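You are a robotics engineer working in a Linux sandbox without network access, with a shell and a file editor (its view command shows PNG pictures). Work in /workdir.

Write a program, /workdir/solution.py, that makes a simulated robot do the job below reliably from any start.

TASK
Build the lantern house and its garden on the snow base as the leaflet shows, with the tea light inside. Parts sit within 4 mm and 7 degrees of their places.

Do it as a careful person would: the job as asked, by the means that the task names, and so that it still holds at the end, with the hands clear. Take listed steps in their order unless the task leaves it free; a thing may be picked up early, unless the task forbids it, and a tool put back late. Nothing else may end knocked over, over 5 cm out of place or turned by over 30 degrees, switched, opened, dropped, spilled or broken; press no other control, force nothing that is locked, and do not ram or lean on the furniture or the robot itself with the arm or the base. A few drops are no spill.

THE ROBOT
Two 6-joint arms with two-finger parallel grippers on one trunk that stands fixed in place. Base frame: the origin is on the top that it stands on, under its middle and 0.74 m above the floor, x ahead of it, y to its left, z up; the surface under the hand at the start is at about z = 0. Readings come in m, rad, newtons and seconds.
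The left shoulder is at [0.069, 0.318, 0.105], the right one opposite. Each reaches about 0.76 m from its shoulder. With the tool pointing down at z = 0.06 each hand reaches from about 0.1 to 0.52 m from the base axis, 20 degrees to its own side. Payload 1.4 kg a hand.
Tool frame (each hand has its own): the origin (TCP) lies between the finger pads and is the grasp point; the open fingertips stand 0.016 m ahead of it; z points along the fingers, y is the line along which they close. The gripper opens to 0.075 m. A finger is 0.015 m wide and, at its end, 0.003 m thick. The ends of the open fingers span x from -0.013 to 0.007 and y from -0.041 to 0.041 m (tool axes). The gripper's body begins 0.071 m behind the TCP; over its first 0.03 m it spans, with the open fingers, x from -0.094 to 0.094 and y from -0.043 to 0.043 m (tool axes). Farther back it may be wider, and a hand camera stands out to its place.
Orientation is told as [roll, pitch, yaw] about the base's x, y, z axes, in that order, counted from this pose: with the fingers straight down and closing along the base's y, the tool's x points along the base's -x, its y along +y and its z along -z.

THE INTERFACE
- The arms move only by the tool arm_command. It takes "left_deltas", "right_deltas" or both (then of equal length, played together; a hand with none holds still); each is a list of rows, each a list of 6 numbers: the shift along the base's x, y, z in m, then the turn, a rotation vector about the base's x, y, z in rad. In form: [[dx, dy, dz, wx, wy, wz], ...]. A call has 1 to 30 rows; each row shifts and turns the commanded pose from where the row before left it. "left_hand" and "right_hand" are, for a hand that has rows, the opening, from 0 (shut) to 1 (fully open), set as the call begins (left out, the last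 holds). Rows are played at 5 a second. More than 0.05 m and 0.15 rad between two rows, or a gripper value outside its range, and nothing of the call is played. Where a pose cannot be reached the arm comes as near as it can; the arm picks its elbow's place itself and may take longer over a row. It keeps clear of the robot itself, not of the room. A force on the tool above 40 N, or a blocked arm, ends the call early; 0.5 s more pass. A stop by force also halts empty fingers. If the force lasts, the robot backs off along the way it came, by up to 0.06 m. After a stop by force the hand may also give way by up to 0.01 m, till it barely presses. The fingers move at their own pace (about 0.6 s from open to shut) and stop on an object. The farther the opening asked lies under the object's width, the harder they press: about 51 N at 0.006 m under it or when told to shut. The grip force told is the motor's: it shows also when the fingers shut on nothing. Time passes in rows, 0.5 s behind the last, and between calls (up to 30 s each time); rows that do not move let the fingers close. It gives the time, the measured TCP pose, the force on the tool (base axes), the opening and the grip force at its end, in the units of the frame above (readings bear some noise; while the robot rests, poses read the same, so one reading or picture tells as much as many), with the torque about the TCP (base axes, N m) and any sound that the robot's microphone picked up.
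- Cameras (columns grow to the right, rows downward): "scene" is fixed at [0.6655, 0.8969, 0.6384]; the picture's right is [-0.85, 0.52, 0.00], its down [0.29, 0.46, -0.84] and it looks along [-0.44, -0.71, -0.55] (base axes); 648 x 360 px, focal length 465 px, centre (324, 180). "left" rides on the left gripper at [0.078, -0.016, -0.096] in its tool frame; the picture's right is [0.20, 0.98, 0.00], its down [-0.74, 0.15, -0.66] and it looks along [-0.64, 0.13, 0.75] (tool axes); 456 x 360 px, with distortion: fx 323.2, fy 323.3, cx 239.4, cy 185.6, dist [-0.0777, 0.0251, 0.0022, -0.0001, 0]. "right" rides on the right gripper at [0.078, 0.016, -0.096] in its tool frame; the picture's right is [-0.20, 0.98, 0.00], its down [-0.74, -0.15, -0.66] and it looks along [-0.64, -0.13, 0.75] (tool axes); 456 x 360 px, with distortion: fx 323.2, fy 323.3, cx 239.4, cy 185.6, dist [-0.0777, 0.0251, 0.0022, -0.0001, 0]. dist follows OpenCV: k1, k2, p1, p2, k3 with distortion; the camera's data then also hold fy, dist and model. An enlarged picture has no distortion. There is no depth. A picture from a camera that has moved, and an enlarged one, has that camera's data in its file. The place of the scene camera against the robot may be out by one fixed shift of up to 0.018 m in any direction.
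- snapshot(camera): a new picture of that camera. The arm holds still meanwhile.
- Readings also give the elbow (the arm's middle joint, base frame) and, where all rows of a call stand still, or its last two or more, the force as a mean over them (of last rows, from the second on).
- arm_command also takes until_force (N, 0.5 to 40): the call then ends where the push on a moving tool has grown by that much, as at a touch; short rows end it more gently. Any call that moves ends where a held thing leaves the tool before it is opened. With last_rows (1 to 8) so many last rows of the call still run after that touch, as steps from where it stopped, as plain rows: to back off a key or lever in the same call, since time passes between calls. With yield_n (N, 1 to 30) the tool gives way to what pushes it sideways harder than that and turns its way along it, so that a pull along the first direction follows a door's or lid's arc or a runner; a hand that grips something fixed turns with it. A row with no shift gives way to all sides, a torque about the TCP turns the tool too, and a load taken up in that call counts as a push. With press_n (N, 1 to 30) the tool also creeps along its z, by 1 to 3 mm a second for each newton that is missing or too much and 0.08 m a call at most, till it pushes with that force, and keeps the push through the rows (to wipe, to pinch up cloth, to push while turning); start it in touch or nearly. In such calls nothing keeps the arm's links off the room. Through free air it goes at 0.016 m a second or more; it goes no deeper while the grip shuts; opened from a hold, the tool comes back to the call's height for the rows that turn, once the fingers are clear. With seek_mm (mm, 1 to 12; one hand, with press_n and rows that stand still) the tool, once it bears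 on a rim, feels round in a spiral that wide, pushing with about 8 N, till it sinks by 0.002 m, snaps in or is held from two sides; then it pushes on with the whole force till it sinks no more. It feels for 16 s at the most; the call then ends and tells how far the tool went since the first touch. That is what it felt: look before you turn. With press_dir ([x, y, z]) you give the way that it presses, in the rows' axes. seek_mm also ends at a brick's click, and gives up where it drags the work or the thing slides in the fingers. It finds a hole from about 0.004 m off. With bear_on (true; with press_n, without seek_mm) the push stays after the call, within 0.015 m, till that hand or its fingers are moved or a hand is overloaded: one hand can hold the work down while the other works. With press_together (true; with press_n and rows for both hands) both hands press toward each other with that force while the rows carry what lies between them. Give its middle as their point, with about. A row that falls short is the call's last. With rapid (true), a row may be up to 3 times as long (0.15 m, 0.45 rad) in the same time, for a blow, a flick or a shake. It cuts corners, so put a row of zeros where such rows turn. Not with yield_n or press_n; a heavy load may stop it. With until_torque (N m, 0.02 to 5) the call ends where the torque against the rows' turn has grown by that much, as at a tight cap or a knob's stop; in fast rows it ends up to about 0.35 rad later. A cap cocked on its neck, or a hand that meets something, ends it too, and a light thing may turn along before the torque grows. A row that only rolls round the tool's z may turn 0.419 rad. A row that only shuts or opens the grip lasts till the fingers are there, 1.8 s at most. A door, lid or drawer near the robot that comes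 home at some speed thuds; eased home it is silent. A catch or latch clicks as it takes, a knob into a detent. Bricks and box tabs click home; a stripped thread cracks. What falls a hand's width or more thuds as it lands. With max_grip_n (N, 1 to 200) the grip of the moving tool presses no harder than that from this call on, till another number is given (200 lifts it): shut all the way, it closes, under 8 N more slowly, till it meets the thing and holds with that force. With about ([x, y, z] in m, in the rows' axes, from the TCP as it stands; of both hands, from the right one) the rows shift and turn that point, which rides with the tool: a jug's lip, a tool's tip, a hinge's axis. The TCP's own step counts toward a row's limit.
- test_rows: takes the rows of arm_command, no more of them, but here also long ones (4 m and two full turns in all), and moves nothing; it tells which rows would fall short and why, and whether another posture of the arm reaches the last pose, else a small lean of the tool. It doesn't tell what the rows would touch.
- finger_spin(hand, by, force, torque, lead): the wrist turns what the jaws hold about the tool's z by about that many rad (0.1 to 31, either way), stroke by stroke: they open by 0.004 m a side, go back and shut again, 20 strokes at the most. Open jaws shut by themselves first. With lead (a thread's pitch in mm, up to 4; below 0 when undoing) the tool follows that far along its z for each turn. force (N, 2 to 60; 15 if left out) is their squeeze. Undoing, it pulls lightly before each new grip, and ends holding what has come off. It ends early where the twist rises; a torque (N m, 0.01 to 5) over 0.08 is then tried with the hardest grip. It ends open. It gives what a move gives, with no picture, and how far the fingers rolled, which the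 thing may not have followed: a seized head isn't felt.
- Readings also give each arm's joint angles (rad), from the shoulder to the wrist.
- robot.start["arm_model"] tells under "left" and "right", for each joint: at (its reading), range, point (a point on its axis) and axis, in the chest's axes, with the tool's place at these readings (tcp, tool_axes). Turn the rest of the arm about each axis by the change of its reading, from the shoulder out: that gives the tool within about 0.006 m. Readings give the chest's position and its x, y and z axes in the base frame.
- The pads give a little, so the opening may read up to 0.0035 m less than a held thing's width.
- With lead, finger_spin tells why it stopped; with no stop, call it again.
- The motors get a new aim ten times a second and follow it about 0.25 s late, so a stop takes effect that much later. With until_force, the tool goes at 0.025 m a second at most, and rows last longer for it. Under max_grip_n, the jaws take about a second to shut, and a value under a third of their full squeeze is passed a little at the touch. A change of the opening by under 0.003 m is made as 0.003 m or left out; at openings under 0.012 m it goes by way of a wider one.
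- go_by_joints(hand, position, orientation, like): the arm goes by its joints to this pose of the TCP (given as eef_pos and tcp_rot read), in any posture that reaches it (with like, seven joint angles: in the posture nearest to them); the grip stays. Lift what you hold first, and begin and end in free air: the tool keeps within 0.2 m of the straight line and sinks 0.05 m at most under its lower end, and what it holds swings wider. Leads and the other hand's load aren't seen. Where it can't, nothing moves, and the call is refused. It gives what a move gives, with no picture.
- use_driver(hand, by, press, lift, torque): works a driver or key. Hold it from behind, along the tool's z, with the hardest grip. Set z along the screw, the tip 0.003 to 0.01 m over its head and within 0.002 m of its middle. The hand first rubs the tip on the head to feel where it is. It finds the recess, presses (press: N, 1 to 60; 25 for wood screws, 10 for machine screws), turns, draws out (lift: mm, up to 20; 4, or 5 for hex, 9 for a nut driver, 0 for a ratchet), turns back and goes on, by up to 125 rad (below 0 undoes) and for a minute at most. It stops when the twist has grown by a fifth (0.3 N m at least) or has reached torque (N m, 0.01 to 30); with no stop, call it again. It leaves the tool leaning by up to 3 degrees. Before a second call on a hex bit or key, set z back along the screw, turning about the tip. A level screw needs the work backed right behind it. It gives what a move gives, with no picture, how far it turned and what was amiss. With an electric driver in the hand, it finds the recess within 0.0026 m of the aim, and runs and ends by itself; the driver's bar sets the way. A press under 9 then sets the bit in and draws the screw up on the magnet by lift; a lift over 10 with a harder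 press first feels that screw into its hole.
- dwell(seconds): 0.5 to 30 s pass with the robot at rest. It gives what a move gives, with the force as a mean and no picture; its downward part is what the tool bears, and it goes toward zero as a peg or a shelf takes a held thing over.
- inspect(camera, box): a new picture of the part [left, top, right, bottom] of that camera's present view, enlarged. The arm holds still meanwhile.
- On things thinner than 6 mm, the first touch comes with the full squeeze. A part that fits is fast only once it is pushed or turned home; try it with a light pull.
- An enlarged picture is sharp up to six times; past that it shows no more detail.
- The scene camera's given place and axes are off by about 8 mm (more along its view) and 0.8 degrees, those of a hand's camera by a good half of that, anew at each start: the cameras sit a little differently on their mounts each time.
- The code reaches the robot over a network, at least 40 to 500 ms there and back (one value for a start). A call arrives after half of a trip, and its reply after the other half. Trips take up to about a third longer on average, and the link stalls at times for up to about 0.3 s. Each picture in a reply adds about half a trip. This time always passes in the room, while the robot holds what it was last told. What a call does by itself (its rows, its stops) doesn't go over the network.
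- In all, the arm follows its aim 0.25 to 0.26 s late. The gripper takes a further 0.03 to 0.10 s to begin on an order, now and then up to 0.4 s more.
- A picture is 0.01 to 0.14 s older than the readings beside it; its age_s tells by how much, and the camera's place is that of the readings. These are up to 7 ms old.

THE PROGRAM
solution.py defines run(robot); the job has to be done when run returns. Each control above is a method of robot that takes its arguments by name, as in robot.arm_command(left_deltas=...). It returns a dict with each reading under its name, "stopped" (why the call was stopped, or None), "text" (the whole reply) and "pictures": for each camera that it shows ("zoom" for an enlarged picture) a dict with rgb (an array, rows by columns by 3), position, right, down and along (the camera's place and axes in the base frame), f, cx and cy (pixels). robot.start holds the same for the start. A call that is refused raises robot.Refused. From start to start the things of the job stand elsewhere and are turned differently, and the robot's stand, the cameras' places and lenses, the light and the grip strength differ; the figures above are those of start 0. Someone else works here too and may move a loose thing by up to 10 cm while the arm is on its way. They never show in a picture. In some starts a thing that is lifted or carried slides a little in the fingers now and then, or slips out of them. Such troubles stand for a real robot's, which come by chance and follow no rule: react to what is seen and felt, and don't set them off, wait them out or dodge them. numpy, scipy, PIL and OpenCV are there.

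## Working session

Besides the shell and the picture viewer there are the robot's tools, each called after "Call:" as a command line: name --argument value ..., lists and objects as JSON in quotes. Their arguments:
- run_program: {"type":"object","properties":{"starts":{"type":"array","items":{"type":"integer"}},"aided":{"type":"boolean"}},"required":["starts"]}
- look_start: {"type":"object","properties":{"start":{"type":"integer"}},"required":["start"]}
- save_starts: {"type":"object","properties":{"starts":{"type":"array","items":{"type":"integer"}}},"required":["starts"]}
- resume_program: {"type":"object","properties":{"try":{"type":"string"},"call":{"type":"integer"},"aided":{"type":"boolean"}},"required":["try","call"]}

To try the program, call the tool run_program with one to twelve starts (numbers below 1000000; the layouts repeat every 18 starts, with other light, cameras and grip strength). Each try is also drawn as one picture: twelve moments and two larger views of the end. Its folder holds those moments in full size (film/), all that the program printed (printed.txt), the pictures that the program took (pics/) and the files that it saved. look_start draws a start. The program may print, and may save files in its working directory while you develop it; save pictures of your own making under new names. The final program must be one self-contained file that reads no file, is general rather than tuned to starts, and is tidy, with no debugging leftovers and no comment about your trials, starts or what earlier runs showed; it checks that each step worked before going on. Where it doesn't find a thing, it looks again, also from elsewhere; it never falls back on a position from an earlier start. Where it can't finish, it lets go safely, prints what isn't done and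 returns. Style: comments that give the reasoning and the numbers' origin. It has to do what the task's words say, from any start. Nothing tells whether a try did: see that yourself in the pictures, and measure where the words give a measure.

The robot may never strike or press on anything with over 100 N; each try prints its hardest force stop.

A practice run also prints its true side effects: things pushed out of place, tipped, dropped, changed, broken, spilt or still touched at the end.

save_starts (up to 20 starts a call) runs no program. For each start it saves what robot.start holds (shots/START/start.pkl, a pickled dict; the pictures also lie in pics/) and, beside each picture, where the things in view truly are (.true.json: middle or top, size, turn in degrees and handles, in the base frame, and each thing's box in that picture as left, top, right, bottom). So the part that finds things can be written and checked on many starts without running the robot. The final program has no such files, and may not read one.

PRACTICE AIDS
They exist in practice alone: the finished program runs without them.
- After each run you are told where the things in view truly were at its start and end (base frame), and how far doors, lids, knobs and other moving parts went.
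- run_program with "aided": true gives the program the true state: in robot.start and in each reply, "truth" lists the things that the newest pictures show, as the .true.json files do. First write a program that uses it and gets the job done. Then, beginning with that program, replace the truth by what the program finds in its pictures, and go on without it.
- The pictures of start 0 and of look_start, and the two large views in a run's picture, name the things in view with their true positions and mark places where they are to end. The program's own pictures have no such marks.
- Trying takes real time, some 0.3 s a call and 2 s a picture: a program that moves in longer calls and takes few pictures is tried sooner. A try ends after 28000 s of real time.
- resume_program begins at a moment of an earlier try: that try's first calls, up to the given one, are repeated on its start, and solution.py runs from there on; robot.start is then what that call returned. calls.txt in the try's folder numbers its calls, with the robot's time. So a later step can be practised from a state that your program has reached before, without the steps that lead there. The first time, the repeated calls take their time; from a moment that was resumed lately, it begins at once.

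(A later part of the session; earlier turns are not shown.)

```bash
cd /workdir && cat src/d_kit.py src/d_tool.py
```

```text
# ---------------------------------------------------------------- the kit
# Sizes are in mm, measured by fitting each shape to close pictures of the part; the places are the leaflet's.
# A part's origin is the middle of its foot. The base's x runs to the right and its y away from the garden path.

BASE_TOP, TAB, PEG_DEPTH = 20, 9.5, 10
WELL, WELL_RADIUS, WELL_DEPTH = (-5, 15), 19.7, 7
SLOTS = {"left wall": (-47.5, 15, 90), "right wall": (37.5, 15, 90), "red gable": (-5, -27, 0),
         "white gable": (-5, 57, 0), "fence": (-78, -66, 0)}
HOLES = {"star": (-98, -18), "small tree": (95, 50), "tall tree": (-98, 45), "snowman": (92, -40)}
RACK_SLOTS = {"white gable": 105, "red gable": 50, "right wall": -5, "left wall": -60, "fence": -115}
BLOCK_TOP = 16
STAR_HOLE = (35, 0)


def spot(x, y, z, yaw=0):
    return standing(x * MM, y * MM, z * MM, yaw * DEG)


def cut(x, y, length, width, top, paint):
    """The rim of a rectangular opening in a top face."""
    return Mark([(u, v, top) for u, v in rectangle(x - length / 2, x + length / 2, y - width / 2, y + width / 2)[::-1]], EZ, paint)


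def bore(x, y, radius, top, paint):
    return Mark([(u, v, top) for u, v in arc(radius, x, y, 360, 20, 18)], EZ, paint)


def ball(radius, z, paint, x=0, y=0):
    return turned(arc(radius, 0, z, -80, 80, 17 if radius > 5 else 5), paint, spot(x, y, 0))


def peg(top):
    return turned([(3, 0), (4, 1), (4, top)], WOOD)


def plate(right_half, paint, *windows):
    """A plate on its tab. Heights count from the shoulder; the windows are printed on both faces."""
    pieces = [Solid(mirrored([(x, z + TAB) for x, z in right_half]), 5, paint),
              Solid(mirrored([(23.7, 0), (24.9, 1.2), (24.9, TAB + 1)]), 4.6, BIRCH)]
    for x0, x1, z0, z1 in windows:
        for s in (1, -1):
            pieces.append(Mark([(s * x, -s * 2.5, z + TAB) for x, z in rectangle(x0, x1, z0, z1)[::-1]], -s * EY, paint))
    return pieces


def base_body():
    slots = [cut(x, y, *((5.4, 50.4) if yaw else (50.4, 5.4)), BASE_TOP, WHITE) for x, y, yaw in SLOTS.values()]
    holes = [bore(x, y, 4.25, BASE_TOP, WHITE) for x, y in HOLES.values()]
    path = cut(-5, -57.5, 28, 51, BASE_TOP, WHITE)
    return Body(block(260, 170, BASE_TOP), bore(*WELL, WELL_RADIUS, BASE_TOP, WHITE), path, *slots, *holes)


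def fence_body():
    pickets = [p for x in (30, 15, 0) for p in ((x + 4, 8), (x + 4, 30.5), (x, 35), (x - 4, 30.5), (x - 4, 8))]
    return Body(*plate([(36, 0), (36, 8)] + pickets[:-2], WOOD), Solid(rectangle(-36, 36, 18.5 + TAB, 24.3 + TAB), 4, WOOD))


def roof_body():
    """The ridge runs along x."""
    slopes = Solid([(0, 57.6), (57.5, 0), (60, 2.6), (0, 62.6), (-60, 2.6), (-57.5, 0)], 110, SLATE, spot(0, 0, 0, 90))
    return Body(slopes, Solid(rectangle(-55, 55, 59, 79), 18), bore(0, 0, 4.3, 79, WHITE))


def star_body():
    points = [arc((18, 7.9)[k % 2], 0, 95, 90 + 36 * k, 0, 1)[0] for k in range(10)]
    return Body(peg(89), Solid(points, 9, GOLD))


def snowman_body():
    """He looks along -y."""
    nose = turned([(2.2, 12), (0.3, 22)], ORANGE, spot(0, 0, 54.1) @ turn(0, np.pi / 2))
    coals = [ball(1.4, z, BLACK, x, y) for x, y, z in
             ((4.7, -11.5, 58.3), (-4.7, -11.5, 58.3), (0, -16.2, 20), (0, -18, 27), (0, -17, 33.8))]
    return Body(peg(11), ball(18, 27.8, WHITE), ball(13, 54.1, WHITE), rod(11.4, 42.6, 45.7, BLUE),
                turned([(3, 66), (3, 75), (2, 76)], WOOD), nose, *coals)


def leaflet_body():
    """The board leans back from y = -96 at its foot to y = 96 at its top."""
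    return Body(Solid([(-96.5, 2), (-93, 0), (96.5, 263), (93, 265)], 420, WHITE, turn(2, np.pi / 2)))


class Thing:
    """Something on the table. Its pose is kept against its `host`: the thing or the arm that bears it, if any."""

    def __init__(self, name, body, turns=1, rests=(0,), grips=(), depth=0, guises=None):
        self.name, self.body, self.grips, self.depth = name, body, grips, depth * MM
        self.printed = name == "leaflet" or name in SLOTS
        self.turns, self.guises = (turn(2, np.arange(n) * 2 * np.pi / n) for n in (turns, guises or turns))
        self.rests = np.array([shift(z=-apply(T, body.edges[:, 0])[:, 2].min()) @ T for T in turn(0, np.array(rests) * DEG)])
        self.host, self.on_host, self.last_place = None, None, None
        self.goal_host, self.on_goal_host = None, None
        self.aside = np.zeros(3)                         # it comes down off its place by so much, clear of its neighbours

    @property
    def pose(self):
        return self.on_host if self.host is None else self.host.pose @ self.on_host

    @pose.setter
    def pose(self, T):
        self.on_host = T if self.host is None else inv(self.host.pose) @ T

    @property
    def found(self):
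        return self.on_host is not None and (not isinstance(self.host, Thing) or self.host.found)

    @property
    def goal(self):
        return self.goal_host.pose @ self.on_goal_host

    def put(self, host, T):
        self.host = host
        self.pose = T

    def lose(self):
        self.last_place, self.host, self.on_host = place_of(self.pose), None, None

    def miss(self):
        """The step from the thing's place to where its middle is, for the best of its like turns."""
        middle = shift(z=self.body.middle[2])
        steps = step_between(np.eye(4), inv(self.goal @ self.turns @ middle) @ self.pose @ middle)
        return steps[norm(steps[:, 3:]).argmin()] * [1, 1, 1, 1, 1, len(self.turns) < ROUND]


ROUND = 24                                               # a round part is tried at so many turns about its axis


def grip(z, width, price=0.0, x=0, tips=8, turn_by=0):
    """The fingers close on a point (x, z) of the part, along its y unless turned, and reach `tips` beyond it."""
    return spot(x, 0, z, turn_by), width * MM, tips * MM, price


def kit():
    """The things by name, the parts in the leaflet's order.

    turns: in how many turns about its axis a part is the same. guises: in how many its outline alone is.
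    rests: the tilts (degrees) at which it can rest. depth: how far it sinks into its seat.
    """
    gable = [(45, 0), (45, 65), (0, 110)]
    wall = Body(*plate([(39, 0), (39, 62.5)], RED, (4.9, 31.4, 20.5, 48.8), (-31.4, -4.9, 20.5, 48.8)))
    tea_light = Body(turned([(18, 0), (19, 1), (19, 18.3), (18, 20)]), turned([(2.8, 20), (4.5, 26), (3.2, 32), (0.5, 38)], AMBER))
    small_tree = [(16.5, 20), (16.5, 23), (9.9, 38.3), (13.1, 38.3), (5.9, 55.4), (8.5, 55.4), (1.1, 75)]
    tall_tree = [(22, 20), (22, 25), (13.3, 50), (17.5, 50), (7.85, 78), (11.3, 78), (1, 110)]
    wall_grips = [grip(52, 5)]
    gable_grips = [grip(95, 5), grip(78, 5, 0.2), grip(62, 5, 0.5, 25)]
    things = [
        Thing("base", base_body(), guises=2),
        Thing("leaflet", leaflet_body()),
        Thing("rack", Body(block(110, 270, BLOCK_TOP, BEECH))),
        Thing("garden block", Body(block(115, 210, BLOCK_TOP, BEECH))),
        Thing("tea light", tea_light, ROUND, (0, 90), [grip(16, 38, tips=5)], WELL_DEPTH),
        Thing("left wall", wall, 2, (0, 90), wall_grips, TAB),
        Thing("right wall", wall, 2, (0, 90), wall_grips, TAB),
        Thing("red gable", Body(*plate(gable, RED, (-15.2, 15.2, 0.5, 47.5), (-13.2, 13.2, 55.7, 84))), 2, (0, 90), gable_grips, TAB),
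        Thing("white gable", Body(*plate(gable, WHITE, (-15.2, 15.2, 33.7, 66))), 2, (0, 90), gable_grips, TAB),
        Thing("roof", roof_body(), 2, (0, 135), [grip(72, 18)], 8),
        Thing("chimney", Body(peg(11.5), rod(8.5, 11.5, 39, ORANGE), rod(10.4, 39, 42.5)), ROUND, (0, 86, 180),
              [grip(40.5, 20.8)], 11.5),
        Thing("star", star_body(), 2, (0, 90), [grip(95, 9), grip(60, 8, 1), grip(60, 8, 1.5, turn_by=90)], PEG_DEPTH),
        Thing("small tree", Body(peg(20), turned(small_tree, LIGHT_GREEN)), ROUND, (0, 102),
              [grip(22, 33), grip(38.5, 26.2, 0.5), grip(38.5, 26.2, 2, tips=4)], PEG_DEPTH),
        Thing("tall tree", Body(peg(20), turned(tall_tree, DARK_GREEN)), ROUND, (0, 100),
              [grip(23, 44), grip(50, 35, 0.5), grip(50, 35, 2, tips=4)], PEG_DEPTH),
        Thing("snowman", snowman_body(), 1, (0, 102), [grip(27.8, 36), grip(54.1, 26, 0.5), grip(54.1, 26, 2, tips=4)],
              PEG_DEPTH, guises=ROUND),
        Thing("fence", fence_body(), 2, (0, 90), [grip(32, 5), grip(32, 5, 0.5, 15), grip(32, 5, 1, 28)], TAB),
        Thing("hat", Body(turned([(13.5, 0), (13.5, 3), (9.5, 3), (9.5, 18)], BLACK)), ROUND, (0, 105, 180), [grip(14, 19, tips=7)], 9),
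    ]
    things = {thing.name: thing for thing in things}
    goals = {name: ("base", spot(x, y, BASE_TOP - TAB, yaw)) for name, (x, y, yaw) in SLOTS.items()}
    goals.update({name: ("base", spot(x, y, BASE_TOP - PEG_DEPTH)) for name, (x, y) in HOLES.items()})
    goals.update({"tea light": ("base", spot(*WELL, BASE_TOP - WELL_DEPTH)), "roof": ("base", spot(*WELL, 72.4, 90)),
                  "chimney": ("roof", spot(0, 0, 67.5)), "hat": ("snowman", spot(0, 0, 67))})
    for name, (host, T) in goals.items():
        things[name].goal_host, things[name].on_goal_host = things[host], T
    things["red gable"].aside, things["white gable"].aside = -8 * MM * EY, 8 * MM * EY
    for name, y in RACK_SLOTS.items():
        things[name].host, things[name].on_host = things["rack"], spot(0, y, BLOCK_TOP - TAB)
    things["star"].host, things["star"].on_host = things["garden block"], spot(*STAR_HOLE, BLOCK_TOP - PEG_DEPTH)
    return things


# ---------------------------------------------------------------- the gripper and the links
# A finger (mm, tool frame), measured in side views of the gripper. One edge runs straight along x = 6; the columns
# give z, the x of the slanted edge and the thickness.

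FINGER = np.array([(16, -5.3, 2.6), (0, -19.5, 5.4), (-9.6, -29, 7.2), (-30, -49, 14.8), (-40, -60, 20),
                   (-58, -93, 28), (-70, -93, 30)]) * MM
FINGER_EDGE = 6 * MM
FINGERTIP = np.array([-1.5, 0, 16]) * MM                 # the middle of the pads, drawn out to the tips' level


def finger_balls():
    """Balls (x, y, z, radius) that fill the finger at +y when it is shut."""
    balls = []
    for z in np.array([14.5, 9, 2, -6, -15, -25, -36, -48, -60]) * MM:
        radius = np.interp(-z, -FINGER[:, 0], FINGER[:, 2]) / 2
        far = np.interp(radius / 2 - z, -FINGER[:, 0], FINGER[:, 1])
        count = int(np.ceil((FINGER_EDGE - far - 2 * radius) / max(0.006, 1.3 * radius))) + 1
        balls += [(x, radius, z, radius) for x in np.linspace(far + radius, FINGER_EDGE - radius, count)]
    return np.array(balls)


FINGER_BALLS = finger_balls()
PALM_BALLS = np.array([(x, y, -0.082, 0.012) for x in np.linspace(-0.083, -0.007, 6) for y in np.linspace(-0.033, 0.033, 5)]
                      + [(-0.044, 0, z, 0.032) for z in (-0.112, -0.14, -0.17)] + [(-0.083, 0, -0.1, 0.018)])
LINK_BALLS = (np.array([(0, 0, z, 0.045) for z in np.linspace(0.05, UPPER_ARM, 5)]),
              np.array([(x, 0, 0.06, 0.045) for x in np.linspace(0.03, FOREARM[0], 6)]),
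              np.array([(0, 0, 0.035, 0.04), (0.045, 0, 0, 0.04), (0.045, 0, 0.035, 0.035)]))
LINK_COUNT = sum(map(len, LINK_BALLS))


def tool_balls(hand, gap):
    """Balls that fill the gripper with its fingers `gap` apart, and the camera on its stalk."""
    finger = FINGER_BALLS + [0, gap / 2, 0, 0]
    stalk = np.linspace([-0.01, 0, -0.12, 0.008], [0.065, -0.014 * SIDE[hand], -0.11, 0.008], 7)
    camera = [(0.083, -0.017 * SIDE[hand], -0.105, 0.018)]
    return np.vstack([finger, finger * [1, -1, 1, 1], PALM_BALLS, stalk, camera])


def finger_lines(gap):
    """The edges of both fingers that the hand's own camera sees against the table."""
    z, far, thickness = FINGER[:4].T
    outer = np.stack([0 * z + FINGER_EDGE, gap / 2 + thickness, z], 1)[::-1]
    inner = np.stack([far, 0 * z + gap / 2, z], 1)
    tip = [(FINGER_EDGE, gap / 2, z[0])]
    marks = []
    for s in (1, -1):
        marks.append(Mark((np.vstack([outer, tip]) * [1, s, 1] / MM)[::s], EX, BLACK, closed=False))
        marks.append(Mark((np.vstack([tip, inner]) * [1, s, 1] / MM)[::s], -s * EY, BLACK, closed=False))
    return Body(*marks)


def gripper_lumps(gap):
    """Corners of convex lumps that together cover what the camera sees of its own gripper."""
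    rings = [[(x, gap / 2 + y, z) for x in (FINGER_EDGE, far) for y in (0, thickness)] for z, far, thickness in FINGER]
    lumps = [np.array(a + b) * [1, s, 1] for a, b in zip(rings, rings[1:]) for s in (1, -1)]
    return lumps + [np.stack(combinations([-0.094, 0.005], [-0.046, 0.046], [-0.069, -0.08]), 1)]
```

```bash
cd /workdir && cat src/e_vision.py src/f_arm.py
```

```text
# ---------------------------------------------------------------- pictures

FAINT_EDGE = 0.03                                        # change of colour a pixel, against the colour, of a faint edge
SHADE = np.float32([1, -0.04, 0.07])
EDGE_NOISE = 1.0                                         # pixels; generous, as neighbouring edge points err alike


def likeness(tones, paint, upward=0.0):
    """How well (0 to 1) each tone agrees with a paint, or with its own row of paints.

    The less a face points upward, the darker it may be; shade is warm, as it is lit by the oak top.
    """
    paint = np.asarray(paint, np.float32)
    miss = tones - paint[..., :3]
    shade = np.clip(-miss[..., 0], 0, 1 - 0.7 * np.float32(upward))
    miss = (miss + shade[..., None] * SHADE) / paint[..., [3, 4, 4]]
    return np.exp(-dot(miss, miss) / 4)


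def sample(image, pixels, outside=None):
    """The image's values at pixels (... x 2) that need not be whole."""
    flat = np.reshape(pixels, (-1, 2))
    grid = np.zeros((len(flat) // 512 + 1, 512, 2), np.float32)
    grid.reshape(-1, 2)[:len(flat)] = flat
    values = cv2.remap(image, grid, None, cv2.INTER_LINEAR, borderValue=outside or 0,
                       borderMode=cv2.BORDER_REPLICATE if outside is None else cv2.BORDER_CONSTANT)
    return values.reshape((-1,) + image.shape[2:])[:len(flat)].reshape(np.shape(pixels)[:-1] + image.shape[2:])


class Lens:
    def __init__(self, data):
        self.focal = np.array([data["f"], data.get("fy") or data["f"]])
        self.centre = np.array([data["cx"], data["cy"]])
        self.distortion = np.zeros(5) if data.get("dist") is None else np.array(data["dist"])
        self.size = np.array(np.shape(data["rgb"])[1::-1])

    def bend(self, xy):
        k1, k2, p1, p2, _ = self.distortion
        x, y = xy[..., 0], xy[..., 1]
        r2 = x * x + y * y
        grow = 1 + k1 * r2 + k2 * r2 * r2
        return np.stack([x * grow + 2 * p1 * x * y + p2 * (r2 + 2 * x * x), y * grow + p1 * (r2 + 2 * y * y) + 2 * p2 * x * y], -1)

    def pixels(self, seen):
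        """Pixels of points given in the camera's frame."""
        return self.bend(np.clip(seen[..., :2] / np.maximum(seen[..., 2:], MM), -3, 3)) * self.focal + self.centre

    def rays(self, pixels):
        xy = bent = (pixels - self.centre) / self.focal
        for _ in range(3):
            xy = xy + bent - self.bend(xy)
        return np.insert(xy, 2, 1, -1)

    def cover(self, lumps, grow):
        """A mask of the convex lumps with these corners (camera frame), grown by some pixels."""
        mask = np.zeros(self.size[::-1], np.uint8)
        for corners in lumps:
            corners = corners[corners[:, 2] > 0.01]
            if len(corners):
                cv2.fillConvexPoly(mask, cv2.convexHull(np.round(self.pixels(corners)).astype(np.int32)), 1)
        return cv2.dilate(mask, np.ones((2 * grow + 1,) * 2, np.uint8)).astype(np.float32)


class Picture:
    """`pose` is the camera's; `blind` marks the pixels of the own gripper and `known` those that need no explaining."""

    def __init__(self, data, pose):
        self.lens, self.pose = Lens(data), pose
        self.rgb = np.asarray(data["rgb"], np.float32)
        logs = np.log(self.rgb / self.white() + 0.06).astype(np.float32)
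        self.tones = np.dstack([logs.mean(-1), logs[..., 0] - logs[..., 1], logs[..., 2] - logs[..., 1]])
        self.blind = np.zeros(self.rgb.shape[:2], np.float32)
        self.table = likeness(self.tones, OAK, 1)
        self.known = self.table.copy()

    def white(self):
        """Exposure and colour cast change from picture to picture; the oak top, or else the lightest spot, tells them."""
        colours = self.rgb[::3, ::3].reshape(-1, 3) + 1
        red, blue = np.log(colours[:, 0] / colours[:, 1]), np.log(colours[:, 2] / colours[:, 1])
        oak = (np.abs(red - blue - 0.55) < 0.2) & (np.abs(red - 0.17) < 0.12) & (colours[:, 1] > 40)
        return np.median(colours[oak], 0) / [0.63, 0.52, 0.39] if oak.mean() > 0.03 else np.percentile(colours, 97, 0)

    def pixels(self, points):
        return self.lens.pixels((points - place_of(self.pose)) @ self.pose[:3, :3])

    def on_level(self, pixels, height):
        """Where the rays through these pixels reach the given height."""
        ray = self.lens.rays(pixels) @ self.pose[:3, :3].T
        return place_of(self.pose) + ray * ((height - self.pose[2, 3]) / np.minimum(ray[..., 2], -0.05))[..., None]

    def shows(self, pixels):
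        return sample(self.blind, pixels, outside=1) < 0.01

    def explain(self, lumps, paints=None):
        """Mark the pixels that these convex lumps cover as known, so that a search is not drawn to them.

        With paints, pixels of other colours stay unexplained: they belong to something in front."""
        at = np.nonzero(self.lens.cover([apply(inv(self.pose), lump) for lump in lumps], 2))
        like = 1 if paints is None else 2 * np.max([likeness(self.tones[at], paint) for paint in paints], 0)
        self.known[at] = np.maximum(self.known[at], np.minimum(like, 1))

    def news(self, pixels, paints):
        """How much these pixels speak for something of these paints that is not yet known."""
        return likeness(sample(self.tones, pixels), paints) * (1 - sample(self.known, pixels, outside=1))


# ---------------------------------------------------------------- fitting a body's edges into pictures

def outward(rows, eye):
    """The direction across each edge, square to the line of sight, that leads out of the body."""
    point, direction, _, _, out = rows.transpose(1, 0, 2)
    across = unit(np.cross(direction, point - eye))
    return across * np.where(dot(across, out) < 0, -1, 1)[:, None]


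class Outline:
    """The edges of a body that a picture should show, and where along each one's normal the picture has an edge."""

    def __init__(self, picture, body, T, obstacles, reach):
        eye = place_of(inv(T) @ picture.pose)
        point, _, face_a, face_b, _ = body.edges.transpose(1, 0, 2)
        front_a, front_b = (dot(eye - point, face) > 0 for face in (face_a, face_b))
        crease = front_a & front_b & (dot(face_a, face_b) < 0.5)
        wanted = face_b.any(1) | (reach <= 6 or not body.solids)       # marks lie too close together for a wide look
        k = np.nonzero(((front_a != front_b) | crease) & wanted)[0]
        k = k[picture.shows(picture.pixels(apply(T, point[k])))]
        lifted = apply(T, point[k] + 0.7 * MM * unit(face_a[k] + face_b[k]))
        k = k[~hidden(place_of(picture.pose), lifted, [(body, T, 0), *obstacles])]
        rows = carried(T, body.edges[k])
        out = outward(rows, place_of(picture.pose))
        a_within = np.where(crease[k], dot(rows[:, 2] - rows[:, 3], out) < 0, front_a[k])
        self.picture, self.points, self.paints, self.creases = picture, point[k], body.edge_paint[k], crease[k]
        self.upward = np.where(a_within[:, None], rows[:, 2:4, 2], rows[:, 3:1:-1, 2])
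        self.pixels, self.normals = picture.pixels(rows[:, 0]), unit((out @ picture.pose[:3, :3])[:, :2])
        self.targets, self.plain = self.find(reach)

    def find(self, reach):
        """The likeliest edge within `reach` pixels of each point, and how plain it is (0 to 1)."""
        steps = np.arange(-2 * reach - 6, 2 * reach + 7) / 2
        pixels = self.pixels[:, None] + steps[:, None] * self.normals[:, None]
        sideways = self.normals[:, None, ::-1] * [1, -1]
        colours = sum(sample(self.picture.rgb, pixels + s * sideways) for s in (-1, 0, 1)) / 3
        smooth = colours[:, :-2] + 2 * colours[:, 1:-1] + colours[:, 2:]
        slope = norm(smooth[:, 2:] - smooth[:, :-2])[:, 3:-3] / 4
        middle, before, after = slope[:, 1:-1], slope[:, :-2], slope[:, 2:]
        contrast = middle / (norm(colours[:, :-12] + colours[:, 12:]) / 2 + 30)
        tones, seen = sample(self.picture.tones, pixels), self.picture.shows(pixels)
        inner, outer = (likeness(tones, self.paints[:, None], self.upward[:, n, None]) for n in (0, 1))
        inner, outer = np.maximum(inner[:, :-12], inner[:, 2:-10]), outer[:, 12:]
        plain = contrast ** 2 / (contrast ** 2 + FAINT_EDGE ** 2) * (0.1 + 0.9 * inner)
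        plain *= (middle >= before) & (middle > after) & seen[:, 2:-10] & seen[:, 10:-2]
        beyond = np.where(self.creases[:, None], 0.2 + outer, 1 - 0.6 * outer)
        best = (plain * beyond * contrast ** 0.3 * np.exp(-(steps[6:-6] / reach) ** 2)).argmax(1)
        at = np.arange(len(best)), best
        peak = np.clip((after - before)[at] / np.maximum(2 * middle - before - after, 1e-6)[at] / 4, -0.25, 0.25)
        return self.pixels + (steps[6:-6][best] + peak)[:, None] * self.normals, plain[at]

    def linearise(self, T, frame):
        """How each edge's miss (pixels) changes with a small step of the pose T in `frame`, and the miss itself."""
        points = apply(T, self.points)
        seen = apply(inv(self.picture.pose), points)
        pull = np.c_[self.normals, -dot(self.normals, seen[:, :2]) / seen[:, 2]] * self.picture.lens.focal[0] / seen[:, 2:]
        pull = pull @ (inv(self.picture.pose) @ frame)[:3, :3]
        return np.c_[pull, np.cross(apply(inv(frame), points), pull)], dot(self.targets - self.picture.pixels(points), self.normals)


class Fit:
    """A pose fitted to edges, with the number (`count`) and share (`support`) of the edges that were met."""

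    def __init__(self, body, T, pictures, doubt, frame=None, reaches=(6, 4, 3, 2, 2), obstacles=(), start=None):
        """T is the pose expected, to within `doubt`: three shifts and three turns about the axes of `frame`."""
        prior = np.diag(np.asarray(doubt, float) ** -2)
        frame = pose(p=apply(T, body.middle[None])[0]) if frame is None else frame
        self.pose = T if start is None else start
        for reach in reaches:
            self.outlines = [Outline(picture, body, self.pose, obstacles, reach) for picture in pictures]
            plain = np.concatenate([o.plain for o in self.outlines])
            for scale in reach * np.array([0.6, 0.35, 0.25, 0.25]):
                A, miss = (np.concatenate(x) for x in zip(*(o.linearise(self.pose, frame) for o in self.outlines)))
                weight = plain / (1 + (miss / scale) ** 2) ** 2 / EDGE_NOISE ** 2
                strayed = step_between(np.eye(4), inv(frame) @ self.pose @ inv(T) @ frame)
                self.information = (A.T * weight) @ A
                step = np.linalg.solve(self.information + prior, (A.T * weight) @ miss - prior @ strayed)
                self.pose = frame @ stepped(np.eye(4), step) @ inv(frame) @ self.pose
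        met = ((plain > 0.3) & (np.abs(miss) < 1))[~np.concatenate([o.creases for o in self.outlines])]
        self.count, self.support = met.sum(), met.sum() / (len(met) + 5)

    def merit(self):
        return self.count * self.support


# ---------------------------------------------------------------- searching pictures for a body

def agreement(pictures, body, poses, depth):
    """For each pose, how far the pictures show the body's paints up to `depth` inside its outline and not outside."""
    total, weight = np.zeros(len(poses)), np.zeros(len(poses))
    point, _, face_a, face_b, _ = body.sketch.transpose(1, 0, 2)
    depths = depth * (0.618 * np.arange(len(point)) % 1)
    for picture in pictures:
        seen = inv(picture.pose) @ poses
        middle = apply(seen, body.middle[None])[:, 0]
        bound = picture.lens.size / 2 + picture.lens.focal * body.radius / np.maximum(middle[:, 2:], 0.05) / 2
        near = np.nonzero((np.abs(picture.lens.pixels(middle) - picture.lens.size / 2) < bound).all(1))[0]
        eye = place_of(inv(seen[near]))
        front_a, front_b = (eye @ face.T > dot(point, face) for face in (face_a, face_b))
        k, j = np.nonzero(front_a != front_b)
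        out = outward(body.sketch[j], eye[k]) * (depths[j] + 1.5 * norm(point[j] - eye[k]) / picture.lens.focal[0])[:, None]
        R, p = seen[near, :3, :3][k], seen[near, :3, 3][k]
        inner, outer = (picture.lens.pixels(np.einsum("nij,nj->ni", R, point[j] + s * out) + p) for s in (-1, 1))
        share = picture.shows(inner) / np.bincount(k)[k]
        value = picture.news(inner, body.sketch_paint[j]) * (1 - 0.95 * picture.news(outer, body.sketch_paint[j]))
        total[near] += np.bincount(k, share * value, len(near))
        weight[near] += np.bincount(k, share, len(near))
    return total / (weight + 0.5)


def guesses(pictures, body, rests, count):
    """Resting poses that lay a random point of the body's skin on a random pixel of that paint."""
    poses = []
    paints, which = np.unique(body.skin_paint, axis=0, return_inverse=True)
    for n, paint in enumerate(paints):
        pixels = [np.stack(combinations(*(np.arange(1, size, 2) for size in p.lens.size)), 1) for p in pictures]
        odds = [p.news(at, paint) ** 3 * p.shows(at) for p, at in zip(pictures, pixels)]
        for picture, at, chance in zip(pictures, pixels, odds):
            share = int(count / len(paints) * np.sqrt(chance.sum()) / (sum(np.sqrt(x.sum()) for x in odds) + 1))
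            if share:
                T = turn(2, RANDOM.uniform(0, 2 * np.pi, share)) @ RANDOM.choice(rests, share)
                point = apply(T, RANDOM.choice(body.skin[which == n, :1], share))[:, 0]
                ground = picture.on_level(RANDOM.choice(at, share, p=chance / chance.sum()), point[:, 2])
                poses.append(pose(p=(ground - point) * [1, 1, 0]) @ T)
    return np.vstack(poses + [np.zeros((0, 4, 4))])


def refine(pictures, thing, poses, possible, loose=0.0, keep=4):
    """The best few distinct poses, with their agreement, after shaking the guesses about less and less.

    They stay on their level unless `loose` (rad) allows for cameras that point otherwise than thought.
    """
    body = thing.body
    marks = body.middle + body.radius * np.eye(3)
    for size, count in ((0.3, 48), (0.2, 32), (0.13, 20), (0.08, 12), (0.05, 8), (0.03, 6), (0.015, keep)):
        poses = poses[possible(poses)]
        value = agreement(pictures, body, poses, max(size, 0.1) * body.radius)
        order = np.argsort(-value)[:1000]
        places, best = apply(poses, marks), []
        while len(order) and len(best) < count:
            best.append(order[0])
            twins = apply(poses[order[0]] @ thing.guises, marks)
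            order = order[norm(places[order, None] - twins).max(2).min(1) > 0.5 * body.radius]
        poses, value = poses[best], value[best]
        if count == keep or not len(poses):
            return poses, value
        poses = np.repeat(poses, 900 // count, 0)
        shake = RANDOM.normal(size=(len(poses), 6)) * size * RANDOM.uniform(0.1, 1, (len(poses), 1))
        shake[::900 // count] = 0
        shake *= [body.radius, body.radius, 5 * loose * body.radius, 5 * loose, 5 * loose, 1]
        poses = stepped(poses @ pose(p=body.middle), shake) @ pose(p=-body.middle)


# ---------------------------------------------------------------- an arm as it truly stands
# The motors read each joint a few degrees off, shoulder and elbow sag with reach, and the camera sits a little off
# its mount. These fourteen errors are fitted to pictures of the fingers and of the base.

USUAL_ERRORS = np.r_[np.zeros(6), 0.04, 0.03, np.zeros(6)]
ERROR_SPREAD = np.r_[[2.2 * DEG] * 6, 0.015, 0.015, [4 * MM] * 3, [0.4 * DEG] * 3]
PLAY = np.r_[[0.6 * MM] * 3, [0.15 * DEG] * 3]           # what such a fit leaves unexplained at the camera


def camera_pose(data):
    return pose(rot(rotvec(np.stack([data["right"], data["down"], data["along"]], 1))), data["position"])


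def joint_errors(errors, q):
    """True joint angles less their readings."""
    elbow, wrist = (x[..., None] for x in hand_reach(q))
    return errors[:6] + (elbow + wrist) * errors[6] * np.eye(6)[1] + wrist * errors[7] * np.eye(6)[2]


class Sighting:
    """Where a camera saw the base from joint readings q or, without q, its own fingers."""

    def __init__(self, arm, picture, fit, q=None):
        self.arm, self.q, self.seen = arm, q, inv(picture.pose) @ fit.pose
        play = np.diag(PLAY ** 2) * (0.01 if q is None else 1)
        spread = np.linalg.inv(fit.information + np.diag(ERROR_SPREAD[8:] ** -2) / 100) + play
        self.weight = np.linalg.inv(np.linalg.cholesky(spread))

    def miss(self, errors, base):
        mount = self.arm.nominal_mount @ stepped(np.eye(4), errors[8:])
        tool = base if self.q is None else forward(self.arm.hand, self.q + joint_errors(errors, self.q))
        return self.weight @ step_between(np.eye(4), inv(tool @ mount) @ base @ inv(self.seen))


def calibrate(arms, sightings, base):
    """Fit the arms' errors to the sightings. Gives the pose of the base, which lies flat on the table."""
    def misses(x):
        errors = {arm: USUAL_ERRORS + ERROR_SPREAD * e for arm, e in zip(arms, x[3:].reshape(len(arms), -1))}
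        T = standing(x[0] / 100, x[1] / 100, 0, x[2] / 30)
        each = [s.miss(errors[s.arm], T) for s in sightings]
        return np.concatenate([x[3:]] + [miss / (1 + miss @ miss / 40) ** 0.25 for miss in each])

    first = np.r_[100 * base[:2, 3], 30 * yaw_of(base), *[(arm.errors - USUAL_ERRORS) / ERROR_SPREAD for arm in arms]]
    x = least_squares(misses, first, xtol=1e-4, ftol=1e-4).x
    for arm, e in zip(arms, x[3:].reshape(len(arms), -1)):
        arm.errors = USUAL_ERRORS + ERROR_SPREAD * e
    return standing(x[0] / 100, x[1] / 100, 0, x[2] / 30)


def rocking(poses, point, angles):
    """The tool pose(s), rocked about one point of the tool by these angles (mrad) in ever other directions.

    Friction holds each joint up to 6 mrad short of its command. Rocking keeps all of them moving, and as it dies away
    it leaves them about in the middle of that band."""
    phases = 2.4 * np.arange(len(angles))
    turns = np.array(angles)[:, None] / 1000 * np.stack([np.cos(phases), np.sin(phases), 0.6 * np.cos(1.3 * phases)], 1)
    return stepped(poses @ pose(p=point), np.c_[0 * turns, turns]) @ pose(p=-point)


class Trouble(Exception):
    """A step did not work out."""


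class Arm:
    """One arm. Poses and joint angles are the true ones, as far as they are known, unless they are called readings."""

    def __init__(self, robot, hand):
        self.robot, self.hand = robot, hand
        self.errors, self.doubt = USUAL_ERRORS, 0.025     # doubt: how far the hand may be from where it is thought
        self.load, self.load_width = None, 0
        self.read(robot.start)
        self.command, self.trim = self.reading, np.zeros(6)
        self.lens = Lens(robot.start["pictures"][hand])
        self.nominal_mount = inv(self.reading) @ camera_pose(robot.start["pictures"][hand])

    def read(self, reply):
        R = Rotation.from_euler("xyz", reply[self.hand + "_tcp_rot"]).as_matrix()
        self.reading = pose(R, reply[self.hand + "_eef_pos"]) @ FINGERS_DOWN
        self.gap, self.force = reply[self.hand + "_finger_gap"], np.array(reply[self.hand + "_wrist_force"])

    def joints_at(self, reading):
        q = inverse(self.hand, reading)[0]
        return q + joint_errors(self.errors, q)

    def readings_of(self, q):
        return q - joint_errors(self.errors, q - joint_errors(self.errors, q))

    @property
    def q(self):
        return self.joints_at(self.reading)

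    @property
    def pose(self):
        return forward(self.hand, self.q)

    @property
    def mount(self):
        return self.nominal_mount @ stepped(np.eye(4), self.errors[8:])

    def reach(self, T):
        """Joint angles for tool poses, and how far they stay from their ends, be it truly or as read."""
        q, room = inverse(self.hand, T)
        return q, np.minimum(room, joint_room(self.readings_of(q)))

    def send(self, commands, **options):
        """Play the commanded poses, which are readings."""
        for first in range(0, len(commands), 30):
            batch = np.array([self.command, *commands[first:first + 30]])
            reply = self.robot.arm_command(**{self.hand + "_deltas": step_between(batch[:-1], batch[1:]).tolist()}, **options)
            self.read(reply)
            self.command = batch[-1]
            short = [text for text in reply["text"].splitlines() if "out of reach" in text]
            if reply["stopped"] or short:
                self.command = self.reading
                raise Trouble(f"the {self.hand} arm stopped: {reply['stopped'] or short[0]}")

    def play(self, path, rest=1):
        """Go through the joint angles, one row for each, and stand still for `rest` rows."""
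        commands = forward(self.hand, self.readings_of(np.array([*path] + [path[-1]] * rest)))
        self.trim = np.zeros(6)
        self.send([*line(self.command, commands[0], 0.045, 0.14), *commands[1:]])

    def aim(self, T):
        """The reading(s) at which the tool has pose(s) T."""
        return forward(self.hand, self.readings_of(inverse(self.hand, T)[0]))

    def follow(self, poses, stride=0.008):
        """Move the tool straight to the first of the poses, and on through the others, one row for each."""
        commands = stepped(self.aim(np.array(poses)), self.trim)
        self.send([*line(self.command, commands[0], stride, 5 * stride), *commands[1:]])

    def settle(self, T, point, within):
        """Ask again, allowing for what is missing, till this point of the tool is where it should be."""
        for _ in range(4):
            self.follow(rocking(T, point, (18, 15, 12, 9, 6, 3, 0, 0)))
            if norm(apply(T, point[None]) - apply(self.pose, point[None])) < within:
                return
            self.trim += 0.7 * step_between(self.reading, self.aim(T))

    def relax(self):
        """Stop pushing: command the pose that the tool has."""
        self.trim = np.zeros(6)
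        self.follow([self.pose] * 2, 0.004)

    def set_gap(self, gap, rows=2):
        self.send([self.command] * rows, **{self.hand + "_hand": float(np.clip(gap / FULL_GAP, 0, 1))})

    def blind(self, gap):
        """The pixels that the gripper covers."""
        return self.lens.cover([apply(inv(self.mount), lump) for lump in gripper_lumps(gap)], 2)

    def look(self):
        shot = Shot(self, self.robot.snapshot(camera=self.hand)["pictures"][self.hand])
        self.reading = shot.reading
        return shot

    def cargo(self):
        return self.load and (self.load.body, self.load.on_host)

    def holds(self, width):
        """The pads give by up to 3.5 mm."""
        return max(width - 5 * MM, 0.7 * MM) < self.gap < width + 3 * MM

    def balls(self, q, gap, load=None):
        """Centres and radii of the balls of the links, then the gripper, then a load: (body, pose in the tool)."""
        in_tool = tool_balls(self.hand, gap)
        if load:
            skin = load[0].skin[::len(load[0].skin) // 250 + 1, 0]
            in_tool = np.vstack([in_tool, np.insert(apply(load[1], skin), 3, 0, 1)])
        groups = LINK_BALLS + (in_tool,)
        centres = [apply(T, balls[:, :3]) for T, balls in zip(link_frames(self.hand, q), groups)]
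        return np.concatenate(centres, -2), np.concatenate([balls[:, 3] for balls in groups])

    def lumps(self):
        centres, radii = self.balls(self.q, self.gap)
        cube = np.stack(combinations(*[[-0.8, 0.8]] * 3), 1)
        return list(centres[:LINK_COUNT, None] + radii[:LINK_COUNT, None, None] * cube)

    def as_obstacles(self, margin):
        centres, radii = self.balls(self.q, self.gap)
        return [(Balls(centres[k], radii[k]), np.eye(4), margin) for k in (slice(LINK_COUNT), slice(LINK_COUNT, None))]


class Shot(Picture):
    """A picture from a hand's camera."""

    def __init__(self, arm, data):
        super().__init__(data, None)
        self.arm, self.gap = arm, arm.gap
        self.reading = camera_pose(data) @ inv(arm.nominal_mount)
        self.locate()

    def locate(self):
        self.q = self.arm.joints_at(self.reading)
        self.pose = forward(self.arm.hand, self.q) @ self.arm.mount
        self.blind = self.arm.blind(self.gap)

    def sight_fingers(self):
        """The camera may sit up to 9 mm off, which is more than a finger's thickness, so the fit starts from many places."""
        fingers, tool = finger_lines(self.gap), forward(self.arm.hand, self.q)
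        self.blind = 0 * self.blind
        starts = self.pose @ shift(*combinations(*[np.linspace(-7, 7, 5) * MM] * 2)) @ inv(self.pose) @ tool
        fits = [Fit(fingers, tool, [self], ERROR_SPREAD[8:], self.pose, (10, 8, 5, 3, 3), start=T) for T in starts]
        fit = max(fits, key=lambda fit: fit.count)
        return [Sighting(self.arm, self, fit)] if fit.support > 0.4 else []
```

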